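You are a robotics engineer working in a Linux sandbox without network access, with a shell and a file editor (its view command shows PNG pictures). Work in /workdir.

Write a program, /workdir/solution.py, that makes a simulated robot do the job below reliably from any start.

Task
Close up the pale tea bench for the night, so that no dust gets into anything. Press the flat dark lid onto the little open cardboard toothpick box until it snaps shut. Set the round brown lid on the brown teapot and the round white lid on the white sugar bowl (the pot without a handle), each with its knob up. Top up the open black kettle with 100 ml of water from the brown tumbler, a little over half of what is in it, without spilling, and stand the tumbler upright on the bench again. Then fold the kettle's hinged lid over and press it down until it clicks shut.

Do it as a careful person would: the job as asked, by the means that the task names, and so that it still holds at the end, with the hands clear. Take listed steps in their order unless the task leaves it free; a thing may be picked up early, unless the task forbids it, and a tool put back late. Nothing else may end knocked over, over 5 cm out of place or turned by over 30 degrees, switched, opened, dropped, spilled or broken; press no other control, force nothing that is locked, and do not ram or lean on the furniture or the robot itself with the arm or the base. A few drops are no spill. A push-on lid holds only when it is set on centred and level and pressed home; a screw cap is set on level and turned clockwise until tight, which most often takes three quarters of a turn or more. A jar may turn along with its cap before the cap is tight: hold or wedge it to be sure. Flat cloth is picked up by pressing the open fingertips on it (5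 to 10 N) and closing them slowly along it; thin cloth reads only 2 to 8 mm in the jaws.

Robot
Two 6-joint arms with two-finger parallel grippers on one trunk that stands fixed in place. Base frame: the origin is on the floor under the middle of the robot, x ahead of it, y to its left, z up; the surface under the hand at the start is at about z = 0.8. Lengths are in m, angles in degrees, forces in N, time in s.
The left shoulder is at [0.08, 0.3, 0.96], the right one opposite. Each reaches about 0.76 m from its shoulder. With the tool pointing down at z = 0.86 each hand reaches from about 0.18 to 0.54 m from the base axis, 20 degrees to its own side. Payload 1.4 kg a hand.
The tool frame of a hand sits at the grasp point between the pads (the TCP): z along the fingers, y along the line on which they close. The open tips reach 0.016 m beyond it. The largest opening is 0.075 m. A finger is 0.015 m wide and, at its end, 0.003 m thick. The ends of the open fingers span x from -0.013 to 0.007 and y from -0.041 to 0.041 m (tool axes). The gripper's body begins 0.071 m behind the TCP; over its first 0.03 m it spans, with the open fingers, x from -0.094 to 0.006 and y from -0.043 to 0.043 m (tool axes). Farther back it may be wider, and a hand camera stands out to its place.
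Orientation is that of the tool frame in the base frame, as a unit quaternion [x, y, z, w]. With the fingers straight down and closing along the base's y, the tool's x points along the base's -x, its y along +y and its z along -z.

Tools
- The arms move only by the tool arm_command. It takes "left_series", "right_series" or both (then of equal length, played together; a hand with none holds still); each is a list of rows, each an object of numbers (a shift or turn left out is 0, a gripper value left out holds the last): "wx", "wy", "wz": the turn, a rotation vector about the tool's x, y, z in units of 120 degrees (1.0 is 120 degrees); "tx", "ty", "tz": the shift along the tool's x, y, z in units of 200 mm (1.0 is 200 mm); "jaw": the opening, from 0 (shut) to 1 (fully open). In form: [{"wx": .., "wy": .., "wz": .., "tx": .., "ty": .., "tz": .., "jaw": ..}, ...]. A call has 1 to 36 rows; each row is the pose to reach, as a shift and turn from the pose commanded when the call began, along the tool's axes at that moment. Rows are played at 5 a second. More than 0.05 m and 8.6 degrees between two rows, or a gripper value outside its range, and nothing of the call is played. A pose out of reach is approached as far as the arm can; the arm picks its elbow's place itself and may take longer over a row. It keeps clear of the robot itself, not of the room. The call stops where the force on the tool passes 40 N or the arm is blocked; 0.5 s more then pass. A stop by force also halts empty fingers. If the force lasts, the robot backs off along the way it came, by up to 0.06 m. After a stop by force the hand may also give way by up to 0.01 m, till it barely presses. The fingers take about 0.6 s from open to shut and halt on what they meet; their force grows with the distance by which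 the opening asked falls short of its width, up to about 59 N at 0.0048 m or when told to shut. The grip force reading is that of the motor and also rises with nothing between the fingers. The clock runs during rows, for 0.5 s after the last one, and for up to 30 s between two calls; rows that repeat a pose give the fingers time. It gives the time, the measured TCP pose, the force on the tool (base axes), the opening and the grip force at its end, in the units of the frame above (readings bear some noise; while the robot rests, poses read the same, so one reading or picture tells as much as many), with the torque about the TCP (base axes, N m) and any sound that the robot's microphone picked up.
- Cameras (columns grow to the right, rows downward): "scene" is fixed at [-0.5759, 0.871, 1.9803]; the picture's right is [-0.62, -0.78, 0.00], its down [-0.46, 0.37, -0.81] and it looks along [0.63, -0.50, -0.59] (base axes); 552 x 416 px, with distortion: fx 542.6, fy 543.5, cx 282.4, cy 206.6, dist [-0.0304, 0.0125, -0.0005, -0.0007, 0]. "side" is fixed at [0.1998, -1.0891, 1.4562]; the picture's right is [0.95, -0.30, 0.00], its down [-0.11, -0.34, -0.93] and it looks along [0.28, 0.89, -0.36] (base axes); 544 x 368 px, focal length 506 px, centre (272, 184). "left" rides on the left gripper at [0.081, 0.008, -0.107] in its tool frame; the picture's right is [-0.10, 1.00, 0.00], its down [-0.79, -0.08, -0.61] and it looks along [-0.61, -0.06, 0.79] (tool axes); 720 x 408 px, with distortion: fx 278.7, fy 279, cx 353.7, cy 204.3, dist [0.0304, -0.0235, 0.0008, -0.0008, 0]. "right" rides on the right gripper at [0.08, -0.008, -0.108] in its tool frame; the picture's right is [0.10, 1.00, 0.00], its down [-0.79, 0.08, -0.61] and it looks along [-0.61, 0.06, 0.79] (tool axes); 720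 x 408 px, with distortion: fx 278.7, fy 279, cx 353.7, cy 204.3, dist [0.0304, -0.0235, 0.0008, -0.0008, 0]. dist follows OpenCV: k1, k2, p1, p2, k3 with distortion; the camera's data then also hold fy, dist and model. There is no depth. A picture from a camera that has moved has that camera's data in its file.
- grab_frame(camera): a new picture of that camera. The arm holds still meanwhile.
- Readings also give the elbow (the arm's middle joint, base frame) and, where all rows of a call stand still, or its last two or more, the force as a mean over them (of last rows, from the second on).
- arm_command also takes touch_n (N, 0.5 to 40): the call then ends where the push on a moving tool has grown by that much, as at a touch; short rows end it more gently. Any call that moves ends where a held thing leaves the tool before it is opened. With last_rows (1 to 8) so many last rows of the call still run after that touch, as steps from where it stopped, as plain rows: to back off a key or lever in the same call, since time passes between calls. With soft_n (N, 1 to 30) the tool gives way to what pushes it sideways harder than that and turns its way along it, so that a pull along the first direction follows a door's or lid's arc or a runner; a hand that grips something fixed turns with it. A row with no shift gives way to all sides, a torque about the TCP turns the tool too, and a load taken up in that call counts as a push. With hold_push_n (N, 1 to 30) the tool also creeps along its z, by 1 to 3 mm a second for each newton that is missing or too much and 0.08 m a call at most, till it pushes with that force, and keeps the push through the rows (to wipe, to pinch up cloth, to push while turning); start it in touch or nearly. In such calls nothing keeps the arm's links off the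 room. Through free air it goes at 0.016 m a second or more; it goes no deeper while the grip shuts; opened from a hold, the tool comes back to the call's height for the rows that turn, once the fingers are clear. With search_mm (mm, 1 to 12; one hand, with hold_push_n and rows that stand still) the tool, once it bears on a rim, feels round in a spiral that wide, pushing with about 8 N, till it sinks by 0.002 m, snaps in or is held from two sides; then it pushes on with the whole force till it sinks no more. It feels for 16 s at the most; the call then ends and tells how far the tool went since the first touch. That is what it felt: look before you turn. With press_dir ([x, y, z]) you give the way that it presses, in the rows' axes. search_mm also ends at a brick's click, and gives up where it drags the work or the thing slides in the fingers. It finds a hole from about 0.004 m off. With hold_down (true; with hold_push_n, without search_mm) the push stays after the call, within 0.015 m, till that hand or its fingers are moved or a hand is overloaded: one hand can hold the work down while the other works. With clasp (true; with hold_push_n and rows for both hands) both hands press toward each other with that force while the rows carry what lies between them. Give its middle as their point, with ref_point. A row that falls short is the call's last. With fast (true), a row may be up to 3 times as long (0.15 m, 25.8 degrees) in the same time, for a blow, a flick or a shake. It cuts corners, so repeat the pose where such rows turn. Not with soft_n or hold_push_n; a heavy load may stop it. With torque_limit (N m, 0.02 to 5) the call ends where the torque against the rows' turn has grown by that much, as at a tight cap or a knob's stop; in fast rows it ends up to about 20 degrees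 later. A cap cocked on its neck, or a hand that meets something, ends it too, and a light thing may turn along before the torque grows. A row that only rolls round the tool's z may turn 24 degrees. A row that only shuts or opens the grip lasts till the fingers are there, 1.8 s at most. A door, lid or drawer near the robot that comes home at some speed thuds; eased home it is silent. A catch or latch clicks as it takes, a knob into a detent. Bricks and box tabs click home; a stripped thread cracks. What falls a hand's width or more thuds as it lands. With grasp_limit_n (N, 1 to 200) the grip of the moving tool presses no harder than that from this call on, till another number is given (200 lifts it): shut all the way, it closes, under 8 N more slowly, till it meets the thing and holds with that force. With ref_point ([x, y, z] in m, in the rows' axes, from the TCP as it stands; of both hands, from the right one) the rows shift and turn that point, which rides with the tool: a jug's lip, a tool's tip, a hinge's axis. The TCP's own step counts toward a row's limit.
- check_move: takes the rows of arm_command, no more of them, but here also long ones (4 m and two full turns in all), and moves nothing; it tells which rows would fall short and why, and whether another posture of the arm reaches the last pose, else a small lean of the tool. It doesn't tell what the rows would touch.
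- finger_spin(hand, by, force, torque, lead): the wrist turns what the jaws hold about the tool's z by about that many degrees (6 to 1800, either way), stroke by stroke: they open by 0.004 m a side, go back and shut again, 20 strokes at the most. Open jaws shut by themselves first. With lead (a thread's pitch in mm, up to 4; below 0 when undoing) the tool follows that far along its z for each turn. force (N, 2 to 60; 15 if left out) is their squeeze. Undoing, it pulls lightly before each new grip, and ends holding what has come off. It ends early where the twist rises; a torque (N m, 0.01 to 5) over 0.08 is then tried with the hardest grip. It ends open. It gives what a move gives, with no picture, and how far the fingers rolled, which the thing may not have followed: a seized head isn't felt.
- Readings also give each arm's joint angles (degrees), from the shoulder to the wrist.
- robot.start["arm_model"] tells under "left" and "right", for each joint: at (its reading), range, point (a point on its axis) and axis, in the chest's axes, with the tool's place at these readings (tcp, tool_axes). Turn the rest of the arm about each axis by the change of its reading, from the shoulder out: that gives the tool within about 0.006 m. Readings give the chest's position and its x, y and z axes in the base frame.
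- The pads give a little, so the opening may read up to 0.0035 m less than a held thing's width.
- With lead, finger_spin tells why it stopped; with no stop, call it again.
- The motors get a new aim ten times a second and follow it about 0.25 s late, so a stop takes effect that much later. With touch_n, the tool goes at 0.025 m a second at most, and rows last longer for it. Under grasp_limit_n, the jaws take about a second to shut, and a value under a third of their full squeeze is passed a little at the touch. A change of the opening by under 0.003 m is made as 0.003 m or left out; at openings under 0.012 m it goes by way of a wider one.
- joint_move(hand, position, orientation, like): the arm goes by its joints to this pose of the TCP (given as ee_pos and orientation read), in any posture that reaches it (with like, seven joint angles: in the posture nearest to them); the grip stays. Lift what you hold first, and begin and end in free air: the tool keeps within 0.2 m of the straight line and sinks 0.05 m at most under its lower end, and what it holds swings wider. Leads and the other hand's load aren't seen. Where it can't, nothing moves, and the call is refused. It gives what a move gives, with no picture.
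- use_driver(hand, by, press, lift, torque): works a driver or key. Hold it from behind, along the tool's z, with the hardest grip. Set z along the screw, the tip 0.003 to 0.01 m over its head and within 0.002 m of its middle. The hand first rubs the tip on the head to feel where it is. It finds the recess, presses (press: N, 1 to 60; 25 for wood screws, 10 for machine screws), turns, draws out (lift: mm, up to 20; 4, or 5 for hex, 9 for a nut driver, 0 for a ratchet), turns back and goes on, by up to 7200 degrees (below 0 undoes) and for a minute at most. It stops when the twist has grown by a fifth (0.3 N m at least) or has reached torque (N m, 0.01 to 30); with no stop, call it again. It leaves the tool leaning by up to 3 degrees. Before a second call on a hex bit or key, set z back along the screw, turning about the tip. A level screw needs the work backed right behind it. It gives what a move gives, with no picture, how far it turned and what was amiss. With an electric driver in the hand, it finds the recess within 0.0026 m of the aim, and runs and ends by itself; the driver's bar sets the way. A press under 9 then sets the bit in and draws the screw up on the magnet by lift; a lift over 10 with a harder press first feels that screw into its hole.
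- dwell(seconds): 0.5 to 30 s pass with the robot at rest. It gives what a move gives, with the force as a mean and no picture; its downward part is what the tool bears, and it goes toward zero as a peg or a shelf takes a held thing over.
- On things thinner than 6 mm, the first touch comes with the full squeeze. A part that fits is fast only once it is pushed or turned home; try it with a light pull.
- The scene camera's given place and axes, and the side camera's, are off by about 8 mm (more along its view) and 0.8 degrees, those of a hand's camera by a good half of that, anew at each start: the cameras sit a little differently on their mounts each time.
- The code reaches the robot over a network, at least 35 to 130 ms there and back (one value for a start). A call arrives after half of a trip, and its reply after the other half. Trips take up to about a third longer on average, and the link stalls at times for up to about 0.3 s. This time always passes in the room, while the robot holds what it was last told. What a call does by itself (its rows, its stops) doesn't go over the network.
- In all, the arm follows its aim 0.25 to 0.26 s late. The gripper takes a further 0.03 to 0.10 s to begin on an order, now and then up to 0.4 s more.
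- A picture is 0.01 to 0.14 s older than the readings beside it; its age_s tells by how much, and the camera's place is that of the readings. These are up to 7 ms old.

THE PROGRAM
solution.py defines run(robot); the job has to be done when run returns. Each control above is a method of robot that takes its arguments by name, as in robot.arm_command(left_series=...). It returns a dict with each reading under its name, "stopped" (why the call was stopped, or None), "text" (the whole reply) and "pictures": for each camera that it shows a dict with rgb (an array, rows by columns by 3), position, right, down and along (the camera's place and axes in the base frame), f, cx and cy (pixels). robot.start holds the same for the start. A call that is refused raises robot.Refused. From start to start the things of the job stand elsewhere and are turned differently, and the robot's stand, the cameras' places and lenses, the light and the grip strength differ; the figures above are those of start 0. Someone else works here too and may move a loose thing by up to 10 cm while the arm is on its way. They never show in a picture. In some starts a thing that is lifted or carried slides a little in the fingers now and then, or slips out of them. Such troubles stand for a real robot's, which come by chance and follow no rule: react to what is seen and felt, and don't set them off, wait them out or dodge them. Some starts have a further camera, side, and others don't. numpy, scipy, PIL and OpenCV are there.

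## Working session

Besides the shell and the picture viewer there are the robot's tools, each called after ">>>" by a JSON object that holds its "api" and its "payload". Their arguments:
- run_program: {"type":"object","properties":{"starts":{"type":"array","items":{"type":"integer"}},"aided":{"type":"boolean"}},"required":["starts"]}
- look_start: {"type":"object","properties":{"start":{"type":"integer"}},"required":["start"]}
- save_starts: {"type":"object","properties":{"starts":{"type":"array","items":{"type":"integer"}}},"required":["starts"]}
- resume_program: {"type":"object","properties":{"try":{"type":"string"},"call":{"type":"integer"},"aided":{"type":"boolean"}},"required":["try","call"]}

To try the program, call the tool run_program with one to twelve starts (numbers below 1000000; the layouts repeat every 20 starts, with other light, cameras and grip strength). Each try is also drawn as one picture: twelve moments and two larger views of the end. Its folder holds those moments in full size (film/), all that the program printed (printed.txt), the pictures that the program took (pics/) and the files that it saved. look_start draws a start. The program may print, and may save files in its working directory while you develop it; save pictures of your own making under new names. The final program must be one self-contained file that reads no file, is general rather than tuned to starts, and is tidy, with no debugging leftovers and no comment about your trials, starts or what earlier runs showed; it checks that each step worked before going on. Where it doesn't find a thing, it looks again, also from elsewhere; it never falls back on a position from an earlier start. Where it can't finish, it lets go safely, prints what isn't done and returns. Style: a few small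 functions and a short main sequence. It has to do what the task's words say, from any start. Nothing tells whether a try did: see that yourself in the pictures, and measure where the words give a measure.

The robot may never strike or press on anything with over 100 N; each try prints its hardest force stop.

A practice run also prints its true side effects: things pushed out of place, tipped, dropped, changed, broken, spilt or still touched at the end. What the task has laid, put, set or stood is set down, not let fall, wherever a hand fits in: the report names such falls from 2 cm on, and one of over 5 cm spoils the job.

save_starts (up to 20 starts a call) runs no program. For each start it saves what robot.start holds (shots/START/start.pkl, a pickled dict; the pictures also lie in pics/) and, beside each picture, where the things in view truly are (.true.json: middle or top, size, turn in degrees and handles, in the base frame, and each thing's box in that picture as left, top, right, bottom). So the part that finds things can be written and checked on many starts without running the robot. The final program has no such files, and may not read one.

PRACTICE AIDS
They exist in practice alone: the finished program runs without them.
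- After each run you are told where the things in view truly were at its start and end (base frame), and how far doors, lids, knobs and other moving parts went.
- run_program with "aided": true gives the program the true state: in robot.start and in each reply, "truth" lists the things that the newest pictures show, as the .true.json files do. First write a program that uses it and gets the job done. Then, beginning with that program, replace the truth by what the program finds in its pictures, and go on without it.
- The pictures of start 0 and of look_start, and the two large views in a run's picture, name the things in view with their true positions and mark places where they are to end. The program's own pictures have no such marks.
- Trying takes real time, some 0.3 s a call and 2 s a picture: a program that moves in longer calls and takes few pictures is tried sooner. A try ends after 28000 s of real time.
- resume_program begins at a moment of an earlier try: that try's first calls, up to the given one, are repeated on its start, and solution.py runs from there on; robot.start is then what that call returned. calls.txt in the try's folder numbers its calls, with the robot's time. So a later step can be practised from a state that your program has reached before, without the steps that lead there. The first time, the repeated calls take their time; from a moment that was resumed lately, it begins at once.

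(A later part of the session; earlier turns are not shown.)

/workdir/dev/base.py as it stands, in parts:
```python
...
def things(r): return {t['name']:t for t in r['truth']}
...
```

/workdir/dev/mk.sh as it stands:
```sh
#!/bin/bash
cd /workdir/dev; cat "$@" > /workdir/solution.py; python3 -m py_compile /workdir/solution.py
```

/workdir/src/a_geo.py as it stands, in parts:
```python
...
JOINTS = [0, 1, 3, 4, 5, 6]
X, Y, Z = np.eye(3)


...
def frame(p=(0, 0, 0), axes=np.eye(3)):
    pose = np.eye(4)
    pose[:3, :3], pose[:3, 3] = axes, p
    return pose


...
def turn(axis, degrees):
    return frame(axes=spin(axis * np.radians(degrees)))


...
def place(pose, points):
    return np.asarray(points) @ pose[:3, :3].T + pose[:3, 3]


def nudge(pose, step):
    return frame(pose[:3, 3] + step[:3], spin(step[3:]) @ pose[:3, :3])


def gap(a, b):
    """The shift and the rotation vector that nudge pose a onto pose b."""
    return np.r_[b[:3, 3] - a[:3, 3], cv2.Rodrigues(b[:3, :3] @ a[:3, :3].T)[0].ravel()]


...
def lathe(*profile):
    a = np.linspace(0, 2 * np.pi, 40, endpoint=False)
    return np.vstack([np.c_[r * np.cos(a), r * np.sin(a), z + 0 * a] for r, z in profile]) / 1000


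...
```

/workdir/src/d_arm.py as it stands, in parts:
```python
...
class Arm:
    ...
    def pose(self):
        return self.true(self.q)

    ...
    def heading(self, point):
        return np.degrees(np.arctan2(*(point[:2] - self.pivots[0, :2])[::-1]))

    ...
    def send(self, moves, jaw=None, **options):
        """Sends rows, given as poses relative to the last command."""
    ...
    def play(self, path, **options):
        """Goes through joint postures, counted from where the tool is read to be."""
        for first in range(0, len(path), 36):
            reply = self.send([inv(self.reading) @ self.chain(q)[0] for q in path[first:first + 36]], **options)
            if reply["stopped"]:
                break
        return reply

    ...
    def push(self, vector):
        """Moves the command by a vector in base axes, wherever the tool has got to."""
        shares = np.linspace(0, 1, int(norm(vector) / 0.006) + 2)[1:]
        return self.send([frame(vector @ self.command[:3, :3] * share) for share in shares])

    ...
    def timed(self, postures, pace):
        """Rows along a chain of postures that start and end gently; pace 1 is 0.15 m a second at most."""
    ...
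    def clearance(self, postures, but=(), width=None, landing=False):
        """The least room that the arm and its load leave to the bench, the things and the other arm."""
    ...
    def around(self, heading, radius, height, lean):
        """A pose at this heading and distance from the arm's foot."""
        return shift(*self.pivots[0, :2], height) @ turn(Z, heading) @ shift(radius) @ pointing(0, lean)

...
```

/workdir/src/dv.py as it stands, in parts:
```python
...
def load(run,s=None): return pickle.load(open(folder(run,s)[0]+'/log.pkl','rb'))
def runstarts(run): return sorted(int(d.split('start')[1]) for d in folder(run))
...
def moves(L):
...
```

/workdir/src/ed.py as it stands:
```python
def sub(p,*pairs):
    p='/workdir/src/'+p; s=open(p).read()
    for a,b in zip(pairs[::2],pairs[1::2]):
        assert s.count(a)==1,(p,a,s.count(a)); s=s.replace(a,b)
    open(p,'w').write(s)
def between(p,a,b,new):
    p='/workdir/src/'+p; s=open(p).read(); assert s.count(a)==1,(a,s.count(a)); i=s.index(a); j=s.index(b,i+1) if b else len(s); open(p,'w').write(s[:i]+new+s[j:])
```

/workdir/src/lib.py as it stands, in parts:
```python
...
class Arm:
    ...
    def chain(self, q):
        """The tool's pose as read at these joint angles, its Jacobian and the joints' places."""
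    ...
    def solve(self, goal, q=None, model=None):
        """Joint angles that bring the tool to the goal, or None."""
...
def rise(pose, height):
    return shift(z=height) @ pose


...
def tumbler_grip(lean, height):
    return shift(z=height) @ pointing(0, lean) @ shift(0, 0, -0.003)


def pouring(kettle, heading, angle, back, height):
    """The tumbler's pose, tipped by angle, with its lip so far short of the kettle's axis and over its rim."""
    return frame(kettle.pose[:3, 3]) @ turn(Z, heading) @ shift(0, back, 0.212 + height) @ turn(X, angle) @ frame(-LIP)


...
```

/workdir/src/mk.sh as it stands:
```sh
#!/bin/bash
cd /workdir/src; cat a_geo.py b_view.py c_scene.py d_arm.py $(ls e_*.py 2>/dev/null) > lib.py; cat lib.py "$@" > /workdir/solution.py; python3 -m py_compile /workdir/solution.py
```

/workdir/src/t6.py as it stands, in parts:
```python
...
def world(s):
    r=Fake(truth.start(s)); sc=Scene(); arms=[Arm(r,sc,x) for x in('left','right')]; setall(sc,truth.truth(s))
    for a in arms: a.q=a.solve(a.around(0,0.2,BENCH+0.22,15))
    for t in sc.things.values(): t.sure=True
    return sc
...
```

```bash
cd /workdir/src; cat c_scene.py d_arm.py
```

```text
# ---------------------------------------------------------------- what is known of the bench

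class Thing:
    def __init__(self, scene, name, slot):
        self.scene, self.name, self.slot = scene, name, slot
        self.cue, self.rough, self.period, parts = SHAPES[name]
        self.reshape(parts)
        self.stands = self.sure = False
        self.loose = True
        self.wanted = 0.86 if self.rough < 1 else 0.7

    @property
    def pose(self):
        x, y, yaw = self.scene.state[self.slot]
        return frame((x, y, BENCH), spin(Z * yaw))

    def reshape(self, parts):
        self.parts = parts
        self.walls = [np.unique(ConvexHull(part).equations.round(5), axis=0) for part in parts + KEEP_OFF.get(self.name, [])]

    def distance(self, points):
        points = place(inv(self.pose), points)
        return np.min([(points @ walls[:, :3].T + walls[:, 3]).max(1) for walls in self.walls], 0)

    def solids(self):
        pose = self.pose
        return [place(pose, part) for part in self.parts]

    def fit(self, view, guess, prior, **options):
        return Fit(view, self.parts, self.cue, self.rough, guess, prior, **options)

    def placings(self, view, parts, spots, yaws, width, count):
        """The most promising (x, y, yaw) among these spots and turns."""
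        spots = spots[view.read(view.free, view.project(spots + Z * parts[0][:, 2].mean())) > 0]
        cells = np.unique(np.round((spots - spots[:1]) / 0.08), axis=0, return_inverse=True)[1].ravel()
        ranked = []
        for cell in set(cells):
            group = spots[cells == cell]
            middle, tries = group.mean(0), []
            pixels = max(2, width * view.f / view.local(middle)[2])
            for yaw in yaws:
                points, normals = view.outline([place(frame(middle, spin(Z * yaw)), part) for part in parts], count)
                if len(points):
                    scores = view.contrast(view.project(points + (group - middle)[:, None]), normals, self.cue, pixels)
                    tries.append((scores.max(), *group[scores.argmax(), :2], yaw))
            ranked += sorted(tries)[-1:]
        return [np.array(entry[1:]) for entry in sorted(ranked, reverse=True)[:5] if entry[0] > 0.1 * count]

    def guesses(self, view, radius):
        """Likely (x, y, yaw) within radius of where it was: first by the body, then by handle and spout."""
        pitch = np.ptp(self.parts[0][:, 1]) / 7
        spots = grid(np.arange(0.2, 0.8, pitch), np.arange(-0.5, 0.5, pitch), [BENCH])
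        spots = spots[norm(spots - self.pose[:3, 3], axis=1) < radius]
        if self.period < 360:
            return self.placings(view, self.parts, spots, np.radians(np.arange(0, self.period or 1, 15)), pitch * 0.8, 24)
        rough = self.placings(view, self.parts[:2], spots, [0], pitch * 0.8, 24)
        steps = np.linspace(-pitch, pitch, 11)
        yaws = np.radians(np.arange(0, 360, 7.5))
        return [guess for x, y, _ in rough[:2]
                for guess in self.placings(view, self.parts, grid(x + steps, y + steps, [BENCH]), yaws, 0.004, 60)[:1]]


class Scene:
    """A Kalman filter over the errors of both arms' readings and the places of the things."""

    def __init__(self):
        self.state = np.zeros(30 + 3 * len(SHAPES))
        self.cov = np.diag(np.r_[np.tile(np.r_[np.radians([1, 1.5, 1.5, 3, 3, 3]) ** 2, [0.003 ** 2] * 3, np.diag(PLAY)], 2),
                                 np.ones(3 * len(SHAPES))])
        self.things = {name: Thing(self, name, np.arange(3) + 30 + 3 * i) for i, name in enumerate(SHAPES)}
        self.arms = []

    def standing(self, but=()):
        return [thing for thing in self.things.values() if thing.stands and thing not in but]

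    def fade(self, slot, kept, variance):
        """Forgets part of what is known of these states."""
        self.cov[slot] *= kept
        self.cov[:, slot] *= kept
        self.cov[slot, slot] += (1 - kept ** 2) * variance

    def link(self, arm, thing, position):
        """How the pose of a thing, as the arm's camera sees it, depends on the state."""
        lever = np.eye(6)
        lever[:3, 3:] = np.cross(np.eye(3), position - arm.pose[:3, 3]).T
        matrix = np.zeros((6, len(self.state)))
        matrix[:, thing.slot] = np.eye(6)[:, [0, 1, 5]]
        matrix[:, arm.slot] = -lever @ arm.drift(arm.q)
        return matrix

    def learn(self, link, fit):
        prior = link @ self.cov @ link.T + SEAT
        gain = self.cov @ link.T @ inv(prior)
        self.state += gain @ fit.step
        self.cov -= gain @ (prior - fit.cov) @ gain.T

    def aim(self, view, arm, thing):
        view.pose = arm.pose @ arm.mount
        hidden = [part for other in self.standing([thing]) if other.sure for part in other.solids()]
        hidden += [place(other.pose, part) for other in self.arms if other is not arm
                   for part in fingers(other.width) + palm(other.width)]
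        view.free = view.clear * (1 - view.paint(hidden, 3))

    def track(self, view, arm, thing):
        """Looks for a thing where it should be; doubts that place if it shows clearly and is empty."""
        self.aim(view, arm, thing)
        link = self.link(arm, thing, thing.pose[:3, 3])
        prior = link @ self.cov @ link.T + SEAT
        steps = np.linspace(-2.5, 2.5, 13) * np.sqrt(prior[0, 0] + prior[1, 1])
        here = self.state[thing.slot]
        guesses = thing.placings(view, thing.parts, grid(here[0] + steps, here[1] + steps, [BENCH]), here[2:], 0.003, 40)
        fit = thing.fit(view, thing.pose, prior, start=np.r_[(guesses + [here])[0][:2] - here[:2], 0, 0, 0, 0])
        if fit.good(thing.wanted - 0.1, 0.4):
            self.learn(link, fit)
            thing.sure = True
            return True
        thing.sure &= not (fit.shown > 0.7 and (fit.quality < thing.wanted - 0.25 or fit.strain > 4))
        return False

    def search(self, view, arm, thing, radius):
        """Looks for a thing within radius of where it was."""
        self.aim(view, arm, thing)
        loose = np.array([0.03, 0.03, 0.3 if thing.period else 1e-3]) ** 2
        tries = []
        for guess in thing.guesses(view, radius):
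            pose = frame((*guess[:2], BENCH), spin(Z * guess[2]))
            link = self.link(arm, thing, pose[:3, 3])
            prior = link[:, arm.slot] @ self.cov[np.ix_(arm.slot, arm.slot)] @ link[:, arm.slot].T + SEAT
            prior[[0, 1, 5], [0, 1, 5]] += loose
            fit = thing.fit(view, pose, prior, reaches=(10, 8, 6, 5, 4, 3, 3, 3))
            if fit.good(thing.wanted, 0.7):
                tries.append((fit.quality, guess, link, fit))
        if tries:
            _, self.state[thing.slot], link, fit = max(tries, key=lambda entry: entry[0])
            self.fade(thing.slot, 0, loose)
            self.learn(link, fit)
            thing.sure = thing.stands = True
        return bool(tries)

    def look(self, arm, target=None):
        """Takes a picture, and learns from all that it shows. Tells whether the target was seen."""
        view = arm.picture()
        if target:
            self.cov[target.slot, target.slot] += np.array([0.002, 0.002, 0.03 * bool(target.period)]) ** 2
        seen = [thing for thing in self.standing() if self.track(view, arm, thing)]
        seen += [thing for thing in self.things.values()
                 if thing.loose and (not thing.sure or thing is target and thing not in seen) and self.search(view, arm, thing, 2)]
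        return target in seen



# ---------------------------------------------------------------- the arms

class Arm:
    """One arm. Its poses are true ones: the readings, put right by what the scene has learnt."""

    def __init__(self, robot, scene, side):
        self.robot, self.scene, self.side = robot, scene, side
        self.slot = np.arange(15) + 15 * len(scene.arms)
        scene.arms.append(self)
        model, chest = robot.start["arm_model"][side], robot.start["chest position"]
        self.zero, self.limits = np.radians(model["at"])[JOINTS], np.radians(model["range"])[JOINTS]
        self.pivots, self.axes = np.array(model["point"])[JOINTS] + chest, np.array(model["axis"])[JOINTS]
        self.axes /= norm(self.axes, axis=1)[:, None]
        self.tool = frame(np.add(model["tcp"], chest), Rotation.from_matrix(np.array(model["tool_axes"]).T).as_matrix())
        self.zero_slopes = self.chain(self.zero)[1] * np.c_[[1, 1, 1, 0, 0, 0]]
        self.q, self.load, self.bench_colour = self.zero, [], None
        self.read(robot.start)
        self.command, self.heard = self.reading, ""
        self.mount = camera_mount(View(robot.start["pictures"][side]), self.reading, self.width)

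    def chain(self, q):
        """The tool's pose as read at these joint angles, its Jacobian and the joints' places."""
        link, pivots, axes = np.eye(4), [], []
        for pivot, axis, angle in zip(self.pivots, self.axes, q - self.zero):
            pivots.append(link[:3, :3] @ pivot + link[:3, 3])
            axes.append(link[:3, :3] @ axis)
            swing = spin(axis * angle)
            link = link @ frame(pivot - swing @ pivot, swing)
        pose = link @ self.tool
        return pose, np.c_[np.cross(axes, pose[:3, 3] - pivots), axes].T, np.array(pivots)

    def drift(self, q):
        """How the tool's error follows from joint offsets, a fixed shift and the play at this posture."""
        return np.c_[self.chain(q)[1] - self.zero_slopes, np.eye(6)[:, :3], np.eye(6)]

    def true(self, q):
        return nudge(self.chain(q)[0], self.drift(q) @ self.scene.state[self.slot])

    @property
    def pose(self):
        return self.true(self.q)

    def solve(self, goal, q=None, model=None):
        """Joint angles that bring the tool to the goal, or None."""
        q, weights = self.q if q is None else q, np.array([1, 1, 1, 0.3, 0.3, 0.3])
        for _ in range(30):
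            miss = gap((model or self.true)(q), goal) * weights
            if norm(miss) < 3e-5:
                return q
            slopes = self.chain(q)[1] * weights[:, None]
            step = np.linalg.solve(slopes.T @ slopes + 1e-4 * np.eye(6), slopes.T @ miss)
            q = np.clip(q + step / max(1, np.abs(step).max() / 0.5), *(self.limits + [0.03, -0.03]).T)
        return None

    def heading(self, point):
        return np.degrees(np.arctan2(*(point[:2] - self.pivots[0, :2])[::-1]))

    def read(self, reply):
        value = lambda name: np.array(reply[f"{self.side}_{name}"], float)
        self.reading = frame(value("ee_pos"), Rotation.from_quat(value("orientation")).as_matrix())
        self.width, self.force = float(value("grip_width")), value("ft_force")
        q = np.radians(value("joint angles"))[JOINTS]
        finer = self.solve(self.reading, q, lambda q: self.chain(q)[0])
        kept = np.exp(-norm(q - self.q) / 0.8)
        self.scene.state[self.slot[9:]] *= kept
        self.scene.fade(self.slot[9:], kept, np.diag(PLAY))
        self.q = q if finer is None else finer
        return reply

    def send(self, moves, jaw=None, **options):
        """Sends rows, given as poses relative to the last command."""
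        rows = []
        for move in moves:
            step = gap(np.eye(4), move) / np.repeat([0.2, np.radians(120)], 3)
            rows.append(dict(zip(("tx", "ty", "tz", "wx", "wy", "wz"), map(float, step))))
            if jaw is not None:
                rows[-1]["jaw"] = float(np.clip(jaw / JAW, 0, 1))
        reply = self.read(self.robot.arm_command(**{self.side + "_series": rows}, **options))
        self.command = self.reading if reply["stopped"] else self.command @ moves[-1]
        self.heard += "".join(line for line in reply["text"].splitlines() if line.startswith("heard"))
        return reply

    def play(self, path, **options):
        """Goes through joint postures, counted from where the tool is read to be."""
        for first in range(0, len(path), 36):
            reply = self.send([inv(self.reading) @ self.chain(q)[0] for q in path[first:first + 36]], **options)
            if reply["stopped"]:
                break
        return reply

    def lag(self):
        """How far the command lies beyond the tool; the soft joints press in step with it."""
        return gap(self.reading, self.command)[:3]

    def push(self, vector):
        """Moves the command by a vector in base axes, wherever the tool has got to."""
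        shares = np.linspace(0, 1, int(norm(vector) / 0.006) + 2)[1:]
        return self.send([frame(vector @ self.command[:3, :3] * share) for share in shares])

    def relax(self):
        self.push(-self.lag())

    def timed(self, postures, pace):
        """Rows along a chain of postures that start and end gently; pace 1 is 0.15 m a second at most."""
        fine = np.vstack([np.linspace(a, b, 8, endpoint=False) for a, b in zip(postures, postures[1:])] + [postures[-1]])
        poses = [self.chain(q)[0] for q in fine]
        steps = [gap(a, b) for a, b in zip(poses, poses[1:])]
        way = np.cumsum([0] + [max(norm(s[:3]) / 0.03, norm(s[3:]) / 0.11, 1e-6) for s in steps])
        share = np.linspace(0, 1, int(1.5 * way[-1] / pace) + 2)[1:]
        return np.array([np.interp(share ** 2 * (3 - 2 * share) * way[-1], way, joint) for joint in fine.T]).T

    def follow(self, poses, pace=1.0, **options):
        postures = [self.q]
        for pose in poses:
            postures.append(self.solve(pose, postures[-1]))
            if postures[-1] is None:
                raise Trouble(f"a pose is out of the {self.side} arm's reach")
        return self.play(self.timed(postures, pace), **options)

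    def line(self, goal, pace=1.0, **options):
        start = self.pose
        step = gap(start, goal)
        shares = np.linspace(0, 1, int(norm(step * [1, 1, 1, 0.2, 0.2, 0.2]) / 0.015) + 2)[1:]
        return self.follow([nudge(start, step * share) for share in shares], pace, **options)

    def settle(self, goal, mm, height_mm=None, degrees=0.8, tries=10):
        """Works the soft joints onto the goal; tells whether they got there."""
        for left in range(tries, -1, -1):
            miss = gap(self.pose, goal)
            if norm(miss[:2]) < mm / 1000 and abs(miss[2]) < (height_mm or mm) / 1000 and norm(miss[3:]) < np.radians(degrees):
                return True
            if left:
                self.line(goal)
        return False

    def set_jaws(self, width, **options):
        return self.send([np.eye(4)] * 4, width, **options)

    def balls(self, q, width):
        """Centres and radii of balls that fill the arm and its load, and which of them may come down to the bench."""
        pose, pivots = self.true(q), self.chain(q)[2]
        hand = np.vstack([hand_balls(width)] + [np.c_[part, np.zeros(len(part))][::len(part) // 60 + 1] for part in self.load])
        links = np.vstack([np.linspace(pivots[2], pivots[3], 5), (pivots[1] + pivots[2]) / 2])
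        radii = np.r_[hand[:, 3], [0.045] * len(links)]
        return np.r_[place(pose, hand[:, :3]), links], radii, radii < 0.02

    def clearance(self, postures, but=(), width=None, landing=False):
        """The least room that the arm and its load leave to the bench, the things and the other arm."""
        centres, radii, low = map(np.concatenate, zip(*[self.balls(q, width or self.width) for q in postures]))
        other = next(arm for arm in self.scene.arms if arm is not self)
        other_centres, other_radii, _ = other.balls(other.q, other.width)
        rooms = [thing.distance(centres) for thing in self.scene.standing(but)]
        rooms.append((norm(centres[:, None] - other_centres, axis=2) - other_radii).min(1))
        rooms.append(centres[:, 2] - BENCH + landing * low)
        return (np.min(rooms, 0) - radii).min()

    def go(self, goal, pace=1.0):
        """Goes to the goal by the shortest way that keeps clear of all that is known."""
        end = self.solve(goal)
        if end is None:
            raise Trouble(f"a pose is out of the {self.side} arm's reach")
        ways = [[self.q, end]]
        for up, back in ((0.04, 0), (0.08, 0.03), (0.04, 0.08), (0.12, 0.08), (0.08, 0.15), (0.16, 0.15), (0.1, 0.25)):
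            stops = []
            for q in (self.q, (self.q + end) / 2, end):
                pose = self.true(q)
                heading = turn(Z, self.heading(pose[:3, 3]))
                stops.append(self.solve(nudge(pose, np.r_[place(heading, (-back, 0, up)), 0, 0, 0]), q))
            ways += [[self.q, *via, end] for via in (stops[1:2], stops[::2]) if all(q is not None for q in via)]
        wanted = min(0.035, self.clearance([self.q, end]) - 0.002)
        rooms = []
        for way in ways:
            rooms.append(self.clearance(self.timed(way, 1.0)))
            if rooms[-1] >= wanted:
                break
        if max(rooms) < min(wanted, 0.008):
            raise Trouble(f"the {self.side} arm finds no clear way")
        if self.play(self.timed(ways[int(np.argmax(rooms))], pace))["stopped"]:
            raise Trouble(f"the {self.side} arm was stopped on its way")

    def picture(self):
        view = View(self.robot.grab_frame(camera=self.side)["pictures"][self.side])
        view.pose = self.mount
        view.free = view.clear = view.free * (1 - view.paint(fingers(self.width) + palm(self.width), 4))
        view.unladen = view.free
        view.free = view.clear = view.free * (1 - view.paint(self.load, 5))
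        view.pose = self.pose @ self.mount
        if self.bench_colour is None:
            self.bench_colour = view.bench_colour()
        view.set_cues(self.bench_colour)
        return view

    def around(self, heading, radius, height, lean):
        """A pose at this heading and distance from the arm's foot."""
        return shift(*self.pivots[0, :2], height) @ turn(Z, heading) @ shift(radius) @ pointing(0, lean)

    def park(self):
        self.go(self.around(0, 0.2, BENCH + 0.22, 15))
```

```bash
cd /workdir/src; cat e_job.py e_pour.py tap.py x4.py x2.py x3.py dv.py
```

```text
# ---------------------------------------------------------------- finding, picking and setting down

def rise(pose, height):
    return shift(z=height) @ pose


def survey(scene, wanted, thorough=False):
    """Looks over the bench with both hands until the wanted things are found."""
    for heading, radius, height, lean in VIEWPOINTS:
        if not thorough and all(thing.sure for thing in wanted):
            return
        thorough &= (heading, radius, height, lean) != VIEWPOINTS[2]
        for arm in scene.arms:
            arm.go(arm.around(-heading * np.sign(arm.pivots[0, 1]), radius, BENCH + height, lean))
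            scene.look(arm)
            if heading > 30:
                arm.park()
    missing = [thing.name for thing in wanted if not thing.sure]
    if missing:
        raise Trouble("can't find the " + " or the ".join(missing))


VIEWPOINTS = [(40, 0.24, 0.24, 20), (25, 0.27, 0.32, 25), (5, 0.22, 0.22, 15), (55, 0.27, 0.2, 10), (-10, 0.25, 0.25, 15),
              (20, 0.3, 0.22, 0), (45, 0.3, 0.3, 25), (10, 0.32, 0.3, 30)]


def strain(arm, pose, ways, but, width):
    """How awkward it is for the arm to reach a pose along these offsets; infinite if it can't."""
    postures = [arm.solve(arm.around(arm.heading(pose[:3, 3]), 0.35, BENCH + 0.1, 20), arm.zero)]
    for goal in [pose] + ways:
        postures.append(arm.solve(goal, postures[-1]))
        if postures[-1] is None:
            return np.inf
    margin = np.degrees(np.minimum(postures[1:] - arm.limits[:, 0], arm.limits[:, 1] - postures[1:]).min(0))
    room = arm.clearance(postures[1:], but, width, landing=True)
    if room < 0.002:
        return np.inf
    return (np.maximum(0, 1 - margin / [20, 20, 35, 10, 30, 15]) ** 2).sum() * 6 + max(0, 1 - room / 0.025) * 4


def best_plan(plans):
    cost, plan = min(plans, key=lambda entry: entry[0], default=(np.inf, None))
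    if cost == np.inf:
        raise Trouble("no grip is within reach and clear of the other things")
    return plan


def approach(arm, thing, tool, backs):
    """Brings the tool to its place in the thing's frame, looking again on the way."""
    for back in backs:
        before = thing.pose
        goal = before @ tool @ shift(z=-back)
        (arm.go if back == backs[0] else arm.line)(goal)
        arm.settle(goal, 3, tries=3)
        if not arm.scene.look(arm, thing) or norm(gap(before, thing.pose)[:3]) > 0.015:
            arm.line(before @ tool @ shift(z=-backs[0]))
            raise Trouble(f"the {thing.name} isn't where it was")


def in_hand(arm, thing, expected, prior):
    """The pose of a held thing in the tool frame, or None if it isn't there."""
    view = arm.picture()
    view.pose, view.free = arm.mount, view.unladen
    fits = [thing.fit(view, expected, prior, start=np.r_[x, 0, z, 0, 0, 0], reaches=(10, 8, 6, 4, 3, 3))
            for x, z in ((0, 0), (0.004, 0), (-0.004, 0), (0, 0.004), (0, -0.004))]
    fit = max(fits, key=lambda fit: fit.quality)
    return fit.pose if fit.good(0.6, 0.3) else None


def box_grip(yaw, lean):
    return shift(z=0.002 + 0.004 * np.sin(np.radians(lean))) @ pointing(yaw, lean) @ shift(-0.001, 0, -0.016)


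def plan_box(scene, lid, box):
    plans = []
    for arm in scene.arms:
        for yaw, lean in grid([0, 90, 180, 270], [0, 15, 30, 40]):
            grip, width = box_grip(yaw, lean), 0.062 if yaw % 180 else 0.037
            pose = lid.pose @ grip
            pick = strain(arm, pose, [pose @ shift(z=-0.06)], [lid], min(JAW, width + 0.02))
            for seat in (shift(z=0.014), shift(z=0.014) @ turn(Z, 180)) if pick < np.inf else ():
                pose = box.pose @ seat @ grip
                cost = pick + strain(arm, pose, [rise(pose, 0.07)], [lid, box], min(JAW, width + 0.012))
                plans.append((cost + (lean / 20) ** 2 + 20 * width, (arm, grip, width, seat)))
    return best_plan(plans)


def knob_grip(lid, yaw, lean):
    knob = lid.parts[-1]
    widest = knob[knob[:, 0] == knob[:, 0].max(), 2].mean()
    return shift(z=widest) @ pointing(yaw, lean) @ shift(-0.001, 0, -0.0095)


def plan_round(scene, lid, pot, height):
    plans = []
    for arm in scene.arms:
        for lean in (0, 15, 30, 40, 48, 55):
            ends = []
            for thing, base, ways in ((lid, 0, lambda pose: [pose @ shift(z=-0.06)]), (pot, height, lambda pose: [rise(pose, 0.02), rise(pose, 0.03) @ shift(z=-0.04)])):
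                point = thing.pose[:3, 3]
                options = []
                for aside in (0, -20, 20, -40, 40, -65, 65):
                    yaw = arm.heading(point) + aside
                    pose = frame(point + Z * base) @ knob_grip(lid, yaw, lean)
                    options.append((strain(arm, pose, ways(pose), [lid, thing], 0.04) + (aside / 50) ** 2, yaw))
                ends.append(min(options))
            plans.append((ends[0][0] + ends[1][0] + (lean / 30) ** 2, (arm, lean, ends[0][1], ends[1][1])))
    return best_plan(plans)


# ---------------------------------------------------------------- pouring

LIP = np.array([0, -0.033, 0.13])


def tumbler_grip(lean, height):
    return shift(z=height) @ pointing(0, lean) @ shift(0, 0, -0.003)


def pouring(kettle, heading, angle, back, height):
    """The tumbler's pose, tipped by angle, with its lip so far short of the kettle's axis and over its rim."""
    return frame(kettle.pose[:3, 3]) @ turn(Z, heading) @ shift(0, back, 0.212 + height) @ turn(X, angle) @ frame(-LIP)


def mouth_view(arm, tumbler):
    """A pose from which the hand's camera looks down into the tumbler as steeply as it can."""
    mouth, views = place(tumbler.pose, Z * 0.13), []
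    for aside, radius, height, lean, roll in grid([-6, 0, 6], np.arange(0.3, 0.68, 0.02), [0.03, 0.07, 0.11],
                                                  np.arange(0, 61, 10), [0, -60, 60, -95, 95]):
        pose = arm.around(arm.heading(mouth) + aside, radius, mouth[2] + height, lean) @ turn(Z, roll)
        sight = mouth - (pose @ arm.mount)[:3, 3]
        x, y, depth = place(inv(pose @ arm.mount), mouth)
        if abs(x) < 0.9 * depth and -0.42 * depth < y < (0.1 if abs(x) > 0.7 * depth else -0.3) * depth:
            views.append((max(0.25, norm(sight[:2]) / abs(sight[2])) + norm(sight) + 0.1 * abs(x / depth), pose))
    for _, pose in sorted(views, key=lambda view: view[0]):
        if strain(arm, pose, [], [], JAW) < 3:
            return pose
    raise Trouble("can't get a look into the tumbler")


# ---- DEV
import pickle, time
LOG=[]; TRUTH={}
NAMES={'kettle':'kettle base','teapot':'brown teapot','tumbler':'smoked tumbler','teapot lid':'teapot lid','sugar lid':'sugar bowl lid','sugar bowl':'sugar bowl','box lid':'toothpick box lid','box':'empty toothpick box'}
np.set_printoptions(precision=1,suppress=True,linewidth=160)
class Tap:
    def __init__(s,robot):
        s.r=robot; s.start=robot.start; s.Refused=robot.Refused; s.n=0; s.note(robot.start)
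        LOG.append(('start',{},robot.start))
    def note(s,r):
        for t in r.get('truth',[]) or []: TRUTH[t['name']]=t
    def __getattr__(s,name):
        f=getattr(s.r,name)
        def call(**kw):
            r=f(**kw); s.n+=1; s.note(r); s.last=r
            q=dict(r)
            if q.get('pictures'): q['pictures']={c:{**p,'rgb':cv2.imencode('.png',p['rgb'])[1]} for c,p in q['pictures'].items()}
            LOG.append((name,kw,q)); return r
        return call
def mark(*a): LOG.append(('mark',{},a))
def dump(): pickle.dump(LOG,open('log.pkl','wb'))
def tpose(name):
    t=TRUTH.get(NAMES.get(name,name)); return '%s %s y%s t%s'%(name,t['centre'],t.get('yaw'),t.get('tilt')) if t else name+' ?'
def mm(a,b): return gap(a,b)*np.r_[[1000]*3,[57.3]*3]
def tail(r): return ' | '.join(l for l in r['text'].split('\n') if not l.startswith(('left_','right_','chest','time_s','left joints','right joints')))[:400]
def st(a,r=None,tag=''): print(tag,'p',(a.pose[:3,3]*1000).round(1),'f',a.force,'lag',a.lag()*1000,'w%.1f'%(a.width*1000),*( ['g%.0f'%r[a.side+'_grip_force'],r['stopped'] or '',tail(r)] if r else []))
def begin(robot):
    scene=Scene(); arms=[Arm(robot,scene,s) for s in('left','right')]
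    for a in arms:
        a.line(shift(-0.02,0,0.04)@a.pose); a.line(a.around(0,0.2,BENCH+0.22,15))
    survey(scene,scene.things.values(),True)
    return scene
def run(robot):
    robot=Tap(robot)
    try:
        scene=begin(robot); arm,R=scene.arms; cup,kettle=scene.things['tumbler'],scene.things['kettle']
        R.go(R.around(38,0.40,1.0,45)); scene.look(R)
        pv=mouth_view(arm,cup); arm.go(pv); print(scene.look(arm,cup),(arm.pose@arm.mount)[:3,3]*1000-cup.pose[:3,3]*1000)
        home=frame(cup.pose[:3,3])@turn(Z,arm.heading(cup.pose[:3,3])); grip=inv(cup.pose)@home@tumbler_grip(62,.094)
        approach(arm,cup,grip,(0.09,0.055))
        goal=cup.pose@grip; arm.line(goal,0.5); n=robot.n; print(arm.settle(goal,1.5,3),robot.n-n,mm(arm.pose,goal)); arm.picture()
        r=arm.set_jaws(0,grasp_limit_n=50); st(arm,r,'grip'); home=frame(cup.pose[:3,3])@turn(Z,arm.heading(cup.pose[:3,3]))
        held=inv(arm.pose)@home; cup.stands=cup.loose=False
        r=arm.line(rise(arm.pose,0.03),.5); st(arm,r,'lift'); prior=np.diag((np.array([3,1,3,1,4,1])/[1000,1000,1000,57,57,57])**2)
        h2=in_hand(arm,cup,held,prior); print('held',None if h2 is None else mm(held,h2),tpose('tumbler'),(arm.pose@held)[:3,3]*1000,tilt(arm.pose@held))
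        arm.load=[place(held,p) for p in cup.parts]
        P=lambda a,b,h:pouring(kettle,-45,a,b,h)@inv(held)
        up=rise(home,.16)@inv(held); arm.line(up,.6)
        way=[P(20,.12,.11),P(35,.07,.08),P(45,.03,.06)]
        for w in way: r=arm.line(w,.6); print(round(arm.clearance([arm.q])*1000),end=' ')
        for a in(50,55,58,61,64,67,70,73,76):
            g=P(a,.02,np.interp(a,[45,60,70],[.055,.043,.038])); arm.line(g,.4); r=robot.dwell(seconds=1.5); arm.read(r); arm.picture(); R.picture()
            print(a,'%.1f'%tilt(arm.pose@held),TRUTH['smoked tumbler'].get('tilt'),{k:v for k,v in TRUTH['smoked tumbler'].items() if k not in('name','size','yaw','tilt','foot_top_z','box')},arm.heard,tail(r)); arm.heard=''
        print('n',robot.n)
        for w in way[::-1]+[up]: arm.line(w,.6)
        arm.line(rise(home,.012)@inv(held),.6); arm.settle(rise(home,.01)@inv(held),2,4)
        for h in(.003,-.003,-.004,-.004): r=arm.line(rise(home,h)@inv(held),.4); st(arm,r,h)
        arm.relax(); arm.set_jaws(JAW); arm.load=[]; cup.stands=cup.loose=True
        arm.line(arm.pose@shift(z=-.09),.6); scene.look(arm,cup); arm.go(pv); scene.look(arm,cup); R.picture()
        print(TRUTH['kettle'],TRUTH['smoked tumbler'])
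    finally: dump()
def run(robot):
    robot=Tap(robot)
    try:
        scene=begin(robot); lid,box=scene.things['box lid'],scene.things['box']
        arm,grip,width,seat=plan_box(scene,lid,box); print(arm.side,width,'lean',180-tilt(grip))
        arm.set_jaws(min(JAW,width+0.02))
        approach(arm,lid,grip,(0.06,0.022))
        goal=lid.pose@grip; arm.line(goal,0.5); n=robot.n; print(arm.settle(goal,1.2),robot.n-n,mm(arm.pose,goal)); 
        print('seen',scene.look(arm,lid),mm(arm.pose,lid.pose@grip))
        r=arm.set_jaws(0,grasp_limit_n=20); st(arm,r,'grip'); r=arm.set_jaws(0); st(arm,r,'grip'); print(r['text'])
        exp=inv(arm.pose)@lid.pose; lid.stands=lid.loose=False
        arm.line(rise(arm.pose,0.05)); prior=np.diag((np.array([3,1,3,1,4,1])/[1000,1000,1000,57,57,57])**2)
        held=in_hand(arm,lid,exp,prior); print('held',mm(exp,held),tpose('box lid'),(arm.pose@held)[:3,3]*1000,tilt(arm.pose@held))
        arm.load=[place(held,p) for p in lid.parts]
        for h in(0.07,0.04,0.014):
            goal=rise(box.pose@seat@inv(held),h); (arm.go if h==.07 else arm.line)(goal); n=robot.n; ok=arm.settle(goal,1 if h<.02 else 3); b=box.pose
            print(h,ok,robot.n-n,mm(arm.pose,goal),scene.look(arm,box),mm(b,box.pose)); print('   ',tpose('box lid'),tpose('box'),mm(box.pose@seat,arm.pose@held))
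        for h in(0.009,0.006,0.003,0,-.003,-.006,-.006,-.006,-.006,-.006):
            goal=rise(box.pose@seat@inv(held),h); r=arm.line(goal,.5); arm.picture(); st(arm,r,h); print('   ',tpose('box lid'),tpose('box'),mm(box.pose@seat,arm.pose@held))
        mark('down',robot.n); print('n',robot.n)
        r=arm.set_jaws(width+.012); st(arm,r,'open'); arm.load=[]
        arm.line(rise(arm.pose,0.06)); arm.picture(); print('   ',tpose('box lid'),tpose('box'))
    finally: dump()
def run(robot):
    robot=Tap(robot)
    try:
      scene=begin(robot)
      for ln,pn,H in(('teapot lid','teapot',.088),('sugar lid','sugar bowl',.058)):
        lid,pot=scene.things[ln],scene.things[pn]; t0=time.time()
        arm,lean,y0,y1=plan_round(scene,lid,pot,H); print(arm.side,lean,y0,y1,time.time()-t0)
        grip=inv(lid.pose)@frame(lid.pose[:3,3])@knob_grip(lid,y0,lean)
        arm.set_jaws(0.045)
        approach(arm,lid,grip,(0.06,0.022))
        goal=lid.pose@grip; arm.line(goal,0.5); n=robot.n; print(arm.settle(goal,1.2),robot.n-n,mm(arm.pose,goal)); 
        print('seen',scene.look(arm,lid),mm(arm.pose,lid.pose@grip))
        r=arm.set_jaws(0,grasp_limit_n=30); st(arm,r,'grip')
        exp=inv(arm.pose)@lid.pose; lid.stands=lid.loose=False
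        arm.line(rise(arm.pose,0.04)); prior=np.diag((np.array([3,2,3,4,6,4])/[1000,1000,1000,57,57,57])**2)
        held=in_hand(arm,lid,exp,prior); print('held',mm(exp,held),tpose(ln),(arm.pose@held)[:3,3]*1000,tilt(arm.pose@held))
        arm.load=[place(held,p) for p in lid.parts]
        def level(h):
            now=arm.pose@held; fix=np.cross(now[:3,2],Z); R=spin(fix)@arm.pose[:3,:3]; R=spin(Z*np.radians(y1-np.degrees(np.arctan2(-R[0,1],R[1,1]))))@R
            return frame(pot.pose[:3,3]+Z*(H+h)-R@held[:3,3],R)
        for h in(0.06,0.035,0.016):
            goal=level(h); (arm.go if h==.06 else arm.line)(goal); n=robot.n; ok=arm.settle(goal,1.2 if h<.02 else 3,3); b=pot.pose
            print(h,ok,robot.n-n,mm(arm.pose,goal),scene.look(arm,pot),mm(b,pot.pose)); print('   ',tpose(ln),tpose(pn),mm(pot.pose,arm.pose@held)[:3])
        for h in(0.009,0.004,0,-.004,-.004,-.004):
            goal=level(h); r=arm.line(goal,.5); arm.picture(); st(arm,r,h); print('   ',tpose(ln),tpose(pn),mm(pot.pose,arm.pose@held)[:3])
        arm.relax(); st(arm,None,'relaxed')
        r=arm.set_jaws(.035); st(arm,r,'open'); arm.load=[]
        arm.line(arm.pose@shift(z=-.05)); arm.picture(); print('   ',tpose(ln),tpose(pn))
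        pot.parts=pot.parts+[p+Z*H for p in lid.parts]; arm.park()
    finally: dump()
import sys,glob,pickle,time; sys.path.insert(0,'/workdir/dev')
from lib import *
from vw import sheet,plot
np.set_printoptions(precision=1,suppress=True,linewidth=200)
NAMES={'kettle':'kettle base','teapot':'brown teapot','tumbler':'smoked tumbler','teapot lid':'teapot lid','sugar lid':'sugar bowl lid','sugar bowl':'sugar bowl','box lid':'toothpick box lid','box':'empty toothpick box'}
MD=np.r_[[1000]*3,[57.3]*3]
def folder(run,s=None): return sorted(glob.glob(f'/workdir/runs/{int(run):03d}_start{"*" if s is None else s}'))
def load(run,s=None): return pickle.load(open(folder(run,s)[0]+'/log.pkl','rb'))
def runstarts(run): return sorted(int(d.split('start')[1]) for d in folder(run))
def decode(r): return {**r,'pictures':{c:{**p,'rgb':cv2.imdecode(p['rgb'],1)} for c,p in r['pictures'].items()}}
class Fake:
    def __init__(s,st): s.start=st
    def grab_frame(s,camera): return decode(s.frame)
def replay(L):
    "yields (scene, arm, truth) at each picture; arm.picture() gives it"
    r=Fake(L[0][2]); sc=Scene(); arms={s:Arm(r,sc,s) for s in('left','right')}; T={t['name']:t for t in r.start.get('truth',[])}
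    for name,kw,q in L[1:]:
        if name=='mark': continue
        for t in q.get('truth',[]) or []: T[t['name']]=t
        if name=='grab_frame':
            if kw['camera'] in arms: r.frame=q; yield sc,arms[kw['camera']],T
        elif 'left_ee_pos' in q:
            for a in arms.values(): a.read(q)
def dots(im,uv,col):
    for u,v in uv:
        if abs(u)<900 and abs(v)<900: cv2.circle(im,(int(u*16),int(v*16)),12,col,-1,cv2.LINE_AA,4)
def show(v,sc=None,parts=(),gamma=.7):
    im=(255*(np.clip(v.rgb,0,255)/255.)**gamma).astype(np.uint8)
    for P in ([t.solids() for t in sc.standing()] if sc else [])+list(parts): dots(im,v.project(v.outline(P,70)[0]),(0,255,0))
    return im
def terr(t,T):
    u=T.get(NAMES[t.name])
    if not u: return np.full(3,np.nan)
    c=np.array(u['centre'][:2]); 
    if t.name=='teapot': c=c+.003*np.array([np.cos(np.radians(u['yaw'])),np.sin(np.radians(u['yaw']))])
    dy=(np.degrees(t.scene.state[t.slot][2])-u['yaw']+t.period/2)%t.period-t.period/2 if t.period else 0
    return np.r_[(t.pose[:2,3]-c)*1000,dy]
def pics(run,s=None): return [decode(q)['pictures'][kw['camera']]['rgb'] for n,kw,q in load(run,s) if n=='grab_frame']
def gam(i,g=.6): return (255*(i/255.)**g).astype(np.uint8)
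def moves(L):
    "yields (index, arm, kw, reply) after each arm_command, with arm.command tracked"
    r=Fake(L[0][2]); sc=Scene(); arms={s:Arm(r,sc,s) for s in('left','right')}; n=0
    for name,kw,q in L[1:]:
        if name=='mark': continue
        n+=1
        if 'left_ee_pos' in q:
            for a in arms.values(): a.read(q)
        for s,a in arms.items():
            if name=='arm_command' and s+'_series' in kw:
                w=kw[s+'_series'][-1]; a.command=a.reading if q['stopped'] else a.command@nudge(np.eye(4),np.array([w[k] for k in('tx','ty','tz','wx','wy','wz')])*np.repeat([.2,np.radians(120)],3)); yield n,a,kw,q
```

```bash
cd /workdir/src; cat t6.py; cat > t7.py <<'E'
from dv import *
D=[];T=[]
for run in(7,8,10):
  for s in runstarts(run):
    L=load(run,s)
    for n,a,kw,q in moves(L):
        qc=a.solve(a.command,a.q,lambda q:a.chain(q)[0])
        if qc is None: continue
        J=a.chain(a.q)[1]; w=np.r_[q[a.side+'_ft_force'],q[a.side+'_moment']]
        D.append(qc-a.q); T.append(-J.T@w)
D=np.array(D);T=np.array(T)
for j in range(6):
    A=np.c_[D[:,j],np.ones(len(D))]; c=np.linalg.lstsq(A,T[:,j],rcond=None)[0]; print(j,c.round(3).tolist(),np.std(T[:,j]-A@c).round(3),np.degrees(D[:,j]).std().round(2),np.degrees(D[:,j]).mean().round(2),np.corrcoef(D[:,j],T[:,j])[0,1].round(2))
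L=load(10); print([t for t in L[0][2]['truth'] if 'tumbler' in t['name'] or 'kettle' in t['name']])
for n,a,kw,q in list(moves(L))[-8:]:
    qc=a.solve(a.command,a.q,lambda q:a.chain(q)[0]); J=a.chain(a.q)[1]; w=np.r_[q[a.side+'_ft_force'],q[a.side+'_moment']]
    print(n,np.degrees(qc-a.q),(-J.T@w).round(2).tolist(),w.tolist(),(J[:3].T@Z).round(2).tolist())
E
python3 t7.py; ls /workdir/runs/010*; cat /workdir/runs/010*/printed.txt | head -20
```

```text
from t2 import *
def world(s):
    r=Fake(truth.start(s)); sc=Scene(); arms=[Arm(r,sc,x) for x in('left','right')]; setall(sc,truth.truth(s))
    for a in arms: a.q=a.solve(a.around(0,0.2,BENCH+0.22,15))
    for t in sc.things.values(): t.sure=True
    return sc
if __name__=='__main__':
  for s in(8,3):
    sc=world(s); a=sc.arms[0]; k,t=sc.things['kettle'],sc.things['tumbler']; t.stands=False; print(s,k.pose[:2,3]*1000,a.heading(k.pose[:3,3]))
    for lean in(55,62,70):
      g=tumbler_grip(lean,.092); a.load=[place(inv(g),lathe(*[(27+6.5*z/130,z) for z in range(0,131,13)]))]; a.width=.064
      for h in(-60,-45,-30,-15,0):
        o=[]
        for ang in(45,60,70,80):
            res='   ---    '
            for H in np.arange(.01,.1,.005):
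                q=a.solve(pouring(k,h,ang,.02,H)@g,a.solve(a.around(-15,.55,1.05,60)))
                if q is not None and a.clearance([q])>.01: res='H%2.0f J4%3.0f J5%3.0f J6%3.0f J7%3.0f'%(H*1000,*np.degrees(q[2:])); break
            o.append(res)
        print(lean,h,' | '.join(o))
  for s in truth.starts():
    sc=world(s); T=sc.things; t0=time.time(); o=[]
    for f,args in((plan_box,(T['box lid'],T['box'])),(plan_round,(T['teapot lid'],T['teapot'],.087)),(plan_round,(T['sugar lid'],T['sugar bowl'],.058))):
        try: p=f(sc,*args); o.append((p[0].side[0],round(180-tilt(p[1])),p[2]) if f==plan_box else (p[0].side[0],p[1],round(p[2]),round(p[3])))
        except Trouble: o.append('FAIL')
    print(s,*o,round(time.time()-t0))
0 [21.599, -0.01] 0.256 0.21 0.01 0.3
1 [57.793, 0.048] 0.747 0.79 0.16 0.73
2 [96.949, 0.005] 0.875 0.55 -0.01 0.73
3 [-2.956, -0.09] 0.716 0.63 -0.21 -0.05
4 [5.908, 0.019] 0.127 0.38 0.07 0.3
5 [0.661, 0.001] 0.077 0.23 -0.02 0.03
[{'name': 'smoked tumbler', 'centre': [0.58, 0.28, 0.865], 'size': [0.068, 0.066, 0.13], 'yaw': 90.0, 'tilt': 0, 'foot_top_z': [0.8, 0.93]}, {'name': 'kettle', 'centre': [0.64, 0.087, 0.914], 'size': [0.219, 0.156, 0.196], 'yaw': -90.0, 'tilt': 0, 'foot_top_z': [0.816, 1.012], 'handles': [[0.64, -0.007, 0.929]]}, {'name': 'kettle lid', 'centre': [0.641, 0.065, 1.072], 'handles': [[0.64, 0.044, 1.092]], 'moves': 'turns', 'axis': [1.0, 0.0, 0.0], 'pivot': [0.64, 0.056, 1.015], 'now': 82.0, 'shut_open': [0.0, 82.0]}, {'name': 'kettle switch', 'centre': [0.543, 0.063, 0.838], 'handles': [[0.539, 0.06, 0.842]], 'moves': 'turns', 'axis': [0.5, -0.87, 0.0], 'pivot': [0.577, 0.082, 0.838], 'now': 0.0, 'shut_open': [0.0, 14.0]}, {'name': 'kettle base', 'centre': [0.64, 0.118, 0.811], 'size': [0.179, 0.179, 0.023], 'yaw':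 -90.0, 'tilt': 0, 'foot_top_z': [0.8, 0.823]}]
33 [ 0.1 -1.6 -1.8 -2.7  0.2  0.1] [-0.28, 0.58, 0.42, 0.15, 0.1, -0.0] [-0.4, -0.5, 1.1, 0.01, -0.01, -0.02] [0.0, -0.49, -0.44, -0.19, -0.0, -0.0]
34 [ 0.1 -1.6 -1.8 -2.7  0.2  0.1] [-0.06, 1.18, -0.04, -0.35, -0.02, 0.03] [-4.4, 0.0, 1.5, 0.06, -0.07, 0.02] [0.0, -0.49, -0.44, -0.19, -0.0, -0.0]
35 [ 0.1 -1.6 -1.8 -2.7  0.2  0.1] [-0.22, 1.02, -0.01, -0.31, 0.05, -0.05] [-3.7, -0.4, 1.4, 0.0, -0.02, 0.05] [0.0, -0.49, -0.44, -0.19, -0.0, -0.0]
36 [ 0.1 -1.6 -1.8 -2.7  0.2  0.1] [-0.28, -0.09, -0.8, -0.58, 0.09, -0.0] [-2.9, -0.4, -0.7, 0.02, -0.01, -0.02] [0.0, -0.49, -0.44, -0.19, -0.0, -0.0]
37 [ 0.1 -1.6 -1.8 -2.7  0.2  0.1] [-0.15, 0.15, 0.13, 0.02, 0.07, 0.02] [0.0, -0.2, 0.4, 0.01, 0.05, -0.05] [0.0, -0.49, -0.44, -0.19, -0.0, -0.0]
39 [ 0.1 -1.6 -1.8 -2.7  0.2  0.1] [0.11, 0.3, -0.4, -0.36, -0.03, -0.02] [-2.7, 0.3, 0.0, -0.03, -0.07, 0.01] [0.0, -0.49, -0.44, -0.19, -0.0, -0.0]
40 [ 0.1 -1.6 -1.8 -2.7  0.2  0.1] [-0.54, -2.62, -2.74, -1.23, 0.16, -0.03] [-1.7, -1.0, -5.9, 0.02, -0.13, 0.0] [0.0, -0.49, -0.44, -0.19, -0.0, -0.0]
42 [ 0.1 -1.6 -1.8 -2.7  0.2  0.1] [-0.75, -2.74, -2.72, -1.22, 0.22, -0.1] [-1.2, -1.5, -5.9, -0.01, -0.06, 0.04] [0.0, -0.49, -0.44, -0.19, -0.0, -0.0]
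calls.txt
film
film.png
log.pkl
pics
printed.txt
solution.py
True [ -7.2 -29.7 243.9]
True 6 [-0.5  0.1 -0.5 -0.   0.1 -0.1]
grip p [579.3 278.1 895.8] f [-2.7  0.3  0. ] lag [ 0.8 -0.2 -0. ] w65.7 g47  
lift p [568.3 278.8 898.6] f [-1.7 -1.  -5.9] lag [11.7 -0.6 27.2] w65.7 g47  
held [-0.3  0.2  0.3  0.1  0.1 -0.2] tumbler [0.566, 0.28, 0.867] y90.0 t4 [563.7 278.2 802.9] 3.9603673449909387
Traceback (most recent call last):
  File "solution.py", line 832, in run
    for w in way: r=arm.line(w,.6); print(round(arm.clearance([arm.q])*1000),end=' ')
                    ~~~~~~~~^^^^^^
  File "solution.py", line 566, in line
    return self.follow([nudge(start, step * share) for share in shares], pace, **options)
           ~~~~~~~~~~~^^^^^^^^^^^^^^^^^^^^^^^^^^^^^^^^^^^^^^^^^^^^^^^^^^^^^^^^^^^^^^^^^^^
  File "solution.py", line 559, in follow
    raise Trouble(f"a pose is out of the {self.side} arm's reach")
<run_path>.Trouble: a pose is out of the left arm's reach
```

```bash
cd /workdir/src; python3 - <<'E'
from ed import *
sub('a_geo.py','X, Y, Z = np.eye(3)\n','GIVE = 1 / np.array([80, 80, 80, 25, 10, 10])  # radians that each joint yields per N m\nX, Y, Z = np.eye(3)\n')
between('d_arm.py','    def push(self, vector):','    def timed(','''    def bear(self, force, rows=3, **options):
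        """Tenses the joints so that the tool, if it can't move, exerts this much more force."""
        step = GIVE * (force @ self.chain(self.q)[1][:3])
        return self.play(self.q + step * np.linspace(0, 1, rows + 1)[1:, None], **options)

    def relax(self):
        """Takes the command back to where the tool is, so that it presses on nothing."""
        step = gap(np.eye(4), inv(self.command) @ self.reading)
        return self.send([nudge(np.eye(4), step * share) for share in (0.25, 0.5, 0.75, 1)])

''')
E
cat > t8.py <<'E'
from t6 import *
for s in(0,8,3,5,12,17):
    sc=world(s); a=sc.arms[0]; k,t=sc.things['kettle'],sc.things['tumbler']; t.stands=False
    g=tumbler_grip(62,.094); a.load=[place(inv(g),lathe(*[(27+6.5*z/130,z) for z in range(0,131,13)]))]; a.width=.0657
    home=frame(t.pose[:3,3])@turn(Z,a.heading(t.pose[:3,3])); q0=a.solve(home@g,a.solve(a.around(0,.45,.95,60)))
    print(s,k.pose[:2,3]*1000,end=' ')
    for up in(.06,.1,.13):
      for h in(-45,-30):
        a.q=q0; poses=[home@g,rise(home,up)@g,pouring(k,h,45,.03,.055)@g,pouring(k,h,60,.02,.043)@g,pouring(k,h,85,.02,.038)@g]; Q=[q0]; ok=True
        for A,B in zip(poses,poses[1:]):
            for f in np.linspace(0,1,12)[1:]:
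                q=a.solve(nudge(A,gap(A,B)*f),Q[-1])
                if q is None: ok=False;break
                Q.append(q)
        Q=np.array(Q); print('|',up,h,ok,round(a.clearance(Q[8:])*1000),np.degrees(np.minimum(Q-a.limits[:,0],a.limits[:,1]-Q).min(0))[2:].round(),end=' ')
    print()
print(np.degrees(a.limits).T)
E
./mk.sh; python3 t8.py
```

```text
0 [590. 168.] | 0.06 -45 True -6 [45. 49. 71. 32.] | 0.06 -30 True -9 [45. 49. 73. 33.] | 0.1 -45 True -3 [45. 49. 71. 32.] | 0.1 -30 True 0 [45. 49. 73. 33.] | 0.13 -45 True 9 [45. 49. 71. 32.] | 0.13 -30 True 3 [45. 49. 73. 33.] 
8 [540. 168.] | 0.06 -45 True -6 [33. 46. 71. 32.] | 0.06 -30 True -9 [33. 47. 71. 33.] | 0.1 -45 True -3 [33. 46. 71. 32.] | 0.1 -30 True 0 [33. 47. 71. 33.] | 0.13 -45 True 9 [33. 46. 71. 32.] | 0.13 -30 True 3 [33. 47. 71. 33.] 
3 [690.  68.] | 0.06 -45 True -6 [27. 65. 79. 33.] | 0.06 -30 True -9 [39. 66. 66. 33.] | 0.1 -45 True -2 [27. 65. 79. 33.] | 0.1 -30 True 1 [39. 66. 66. 33.] | 0.13 -45 True 8 [27. 65. 79. 33.] | 0.13 -30 True 3 [39. 66. 66. 33.] 
5 [640. 118.] | 0.06 -45 True -5 [57. 55. 75. 32.] | 0.06 -30 True -9 [57. 56. 69. 33.] | 0.1 -45 True -3 [57. 55. 75. 32.] | 0.1 -30 True 1 [57. 56. 69. 33.] | 0.13 -45 True 8 [57. 55. 75. 32.] | 0.13 -30 True 3 [57. 56. 69. 33.] 
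12 [540. 218.] | 0.06 -45 True -7 [34. 46. 64. 32.] | 0.06 -30 True -8 [34. 46. 79. 33.] | 0.1 -45 True -3 [34. 46. 64. 32.] | 0.1 -30 True -1 [34. 46. 79. 33.] | 0.13 -45 True 10 [34. 46. 64. 32.] | 0.13 -30 True 3 [34. 46. 79. 33.] 
17 [690. 168.] | 0.06 -45 True -6 [43. 60. 69. 32.] | 0.06 -30 True -9 [54. 60. 76. 33.] | 0.1 -45 True -3 [43. 60. 69. 32.] | 0.1 -30 True 0 [54. 60. 76. 33.] | 0.13 -45 True 9 [43. 60. 69. 32.] | 0.13 -30 True 3 [54. 60. 76. 33.] 
[[-148.  -88.    2.  -88.    2. -118.]
 [ 173.  118.  175.   88.  178.  118.]]
```

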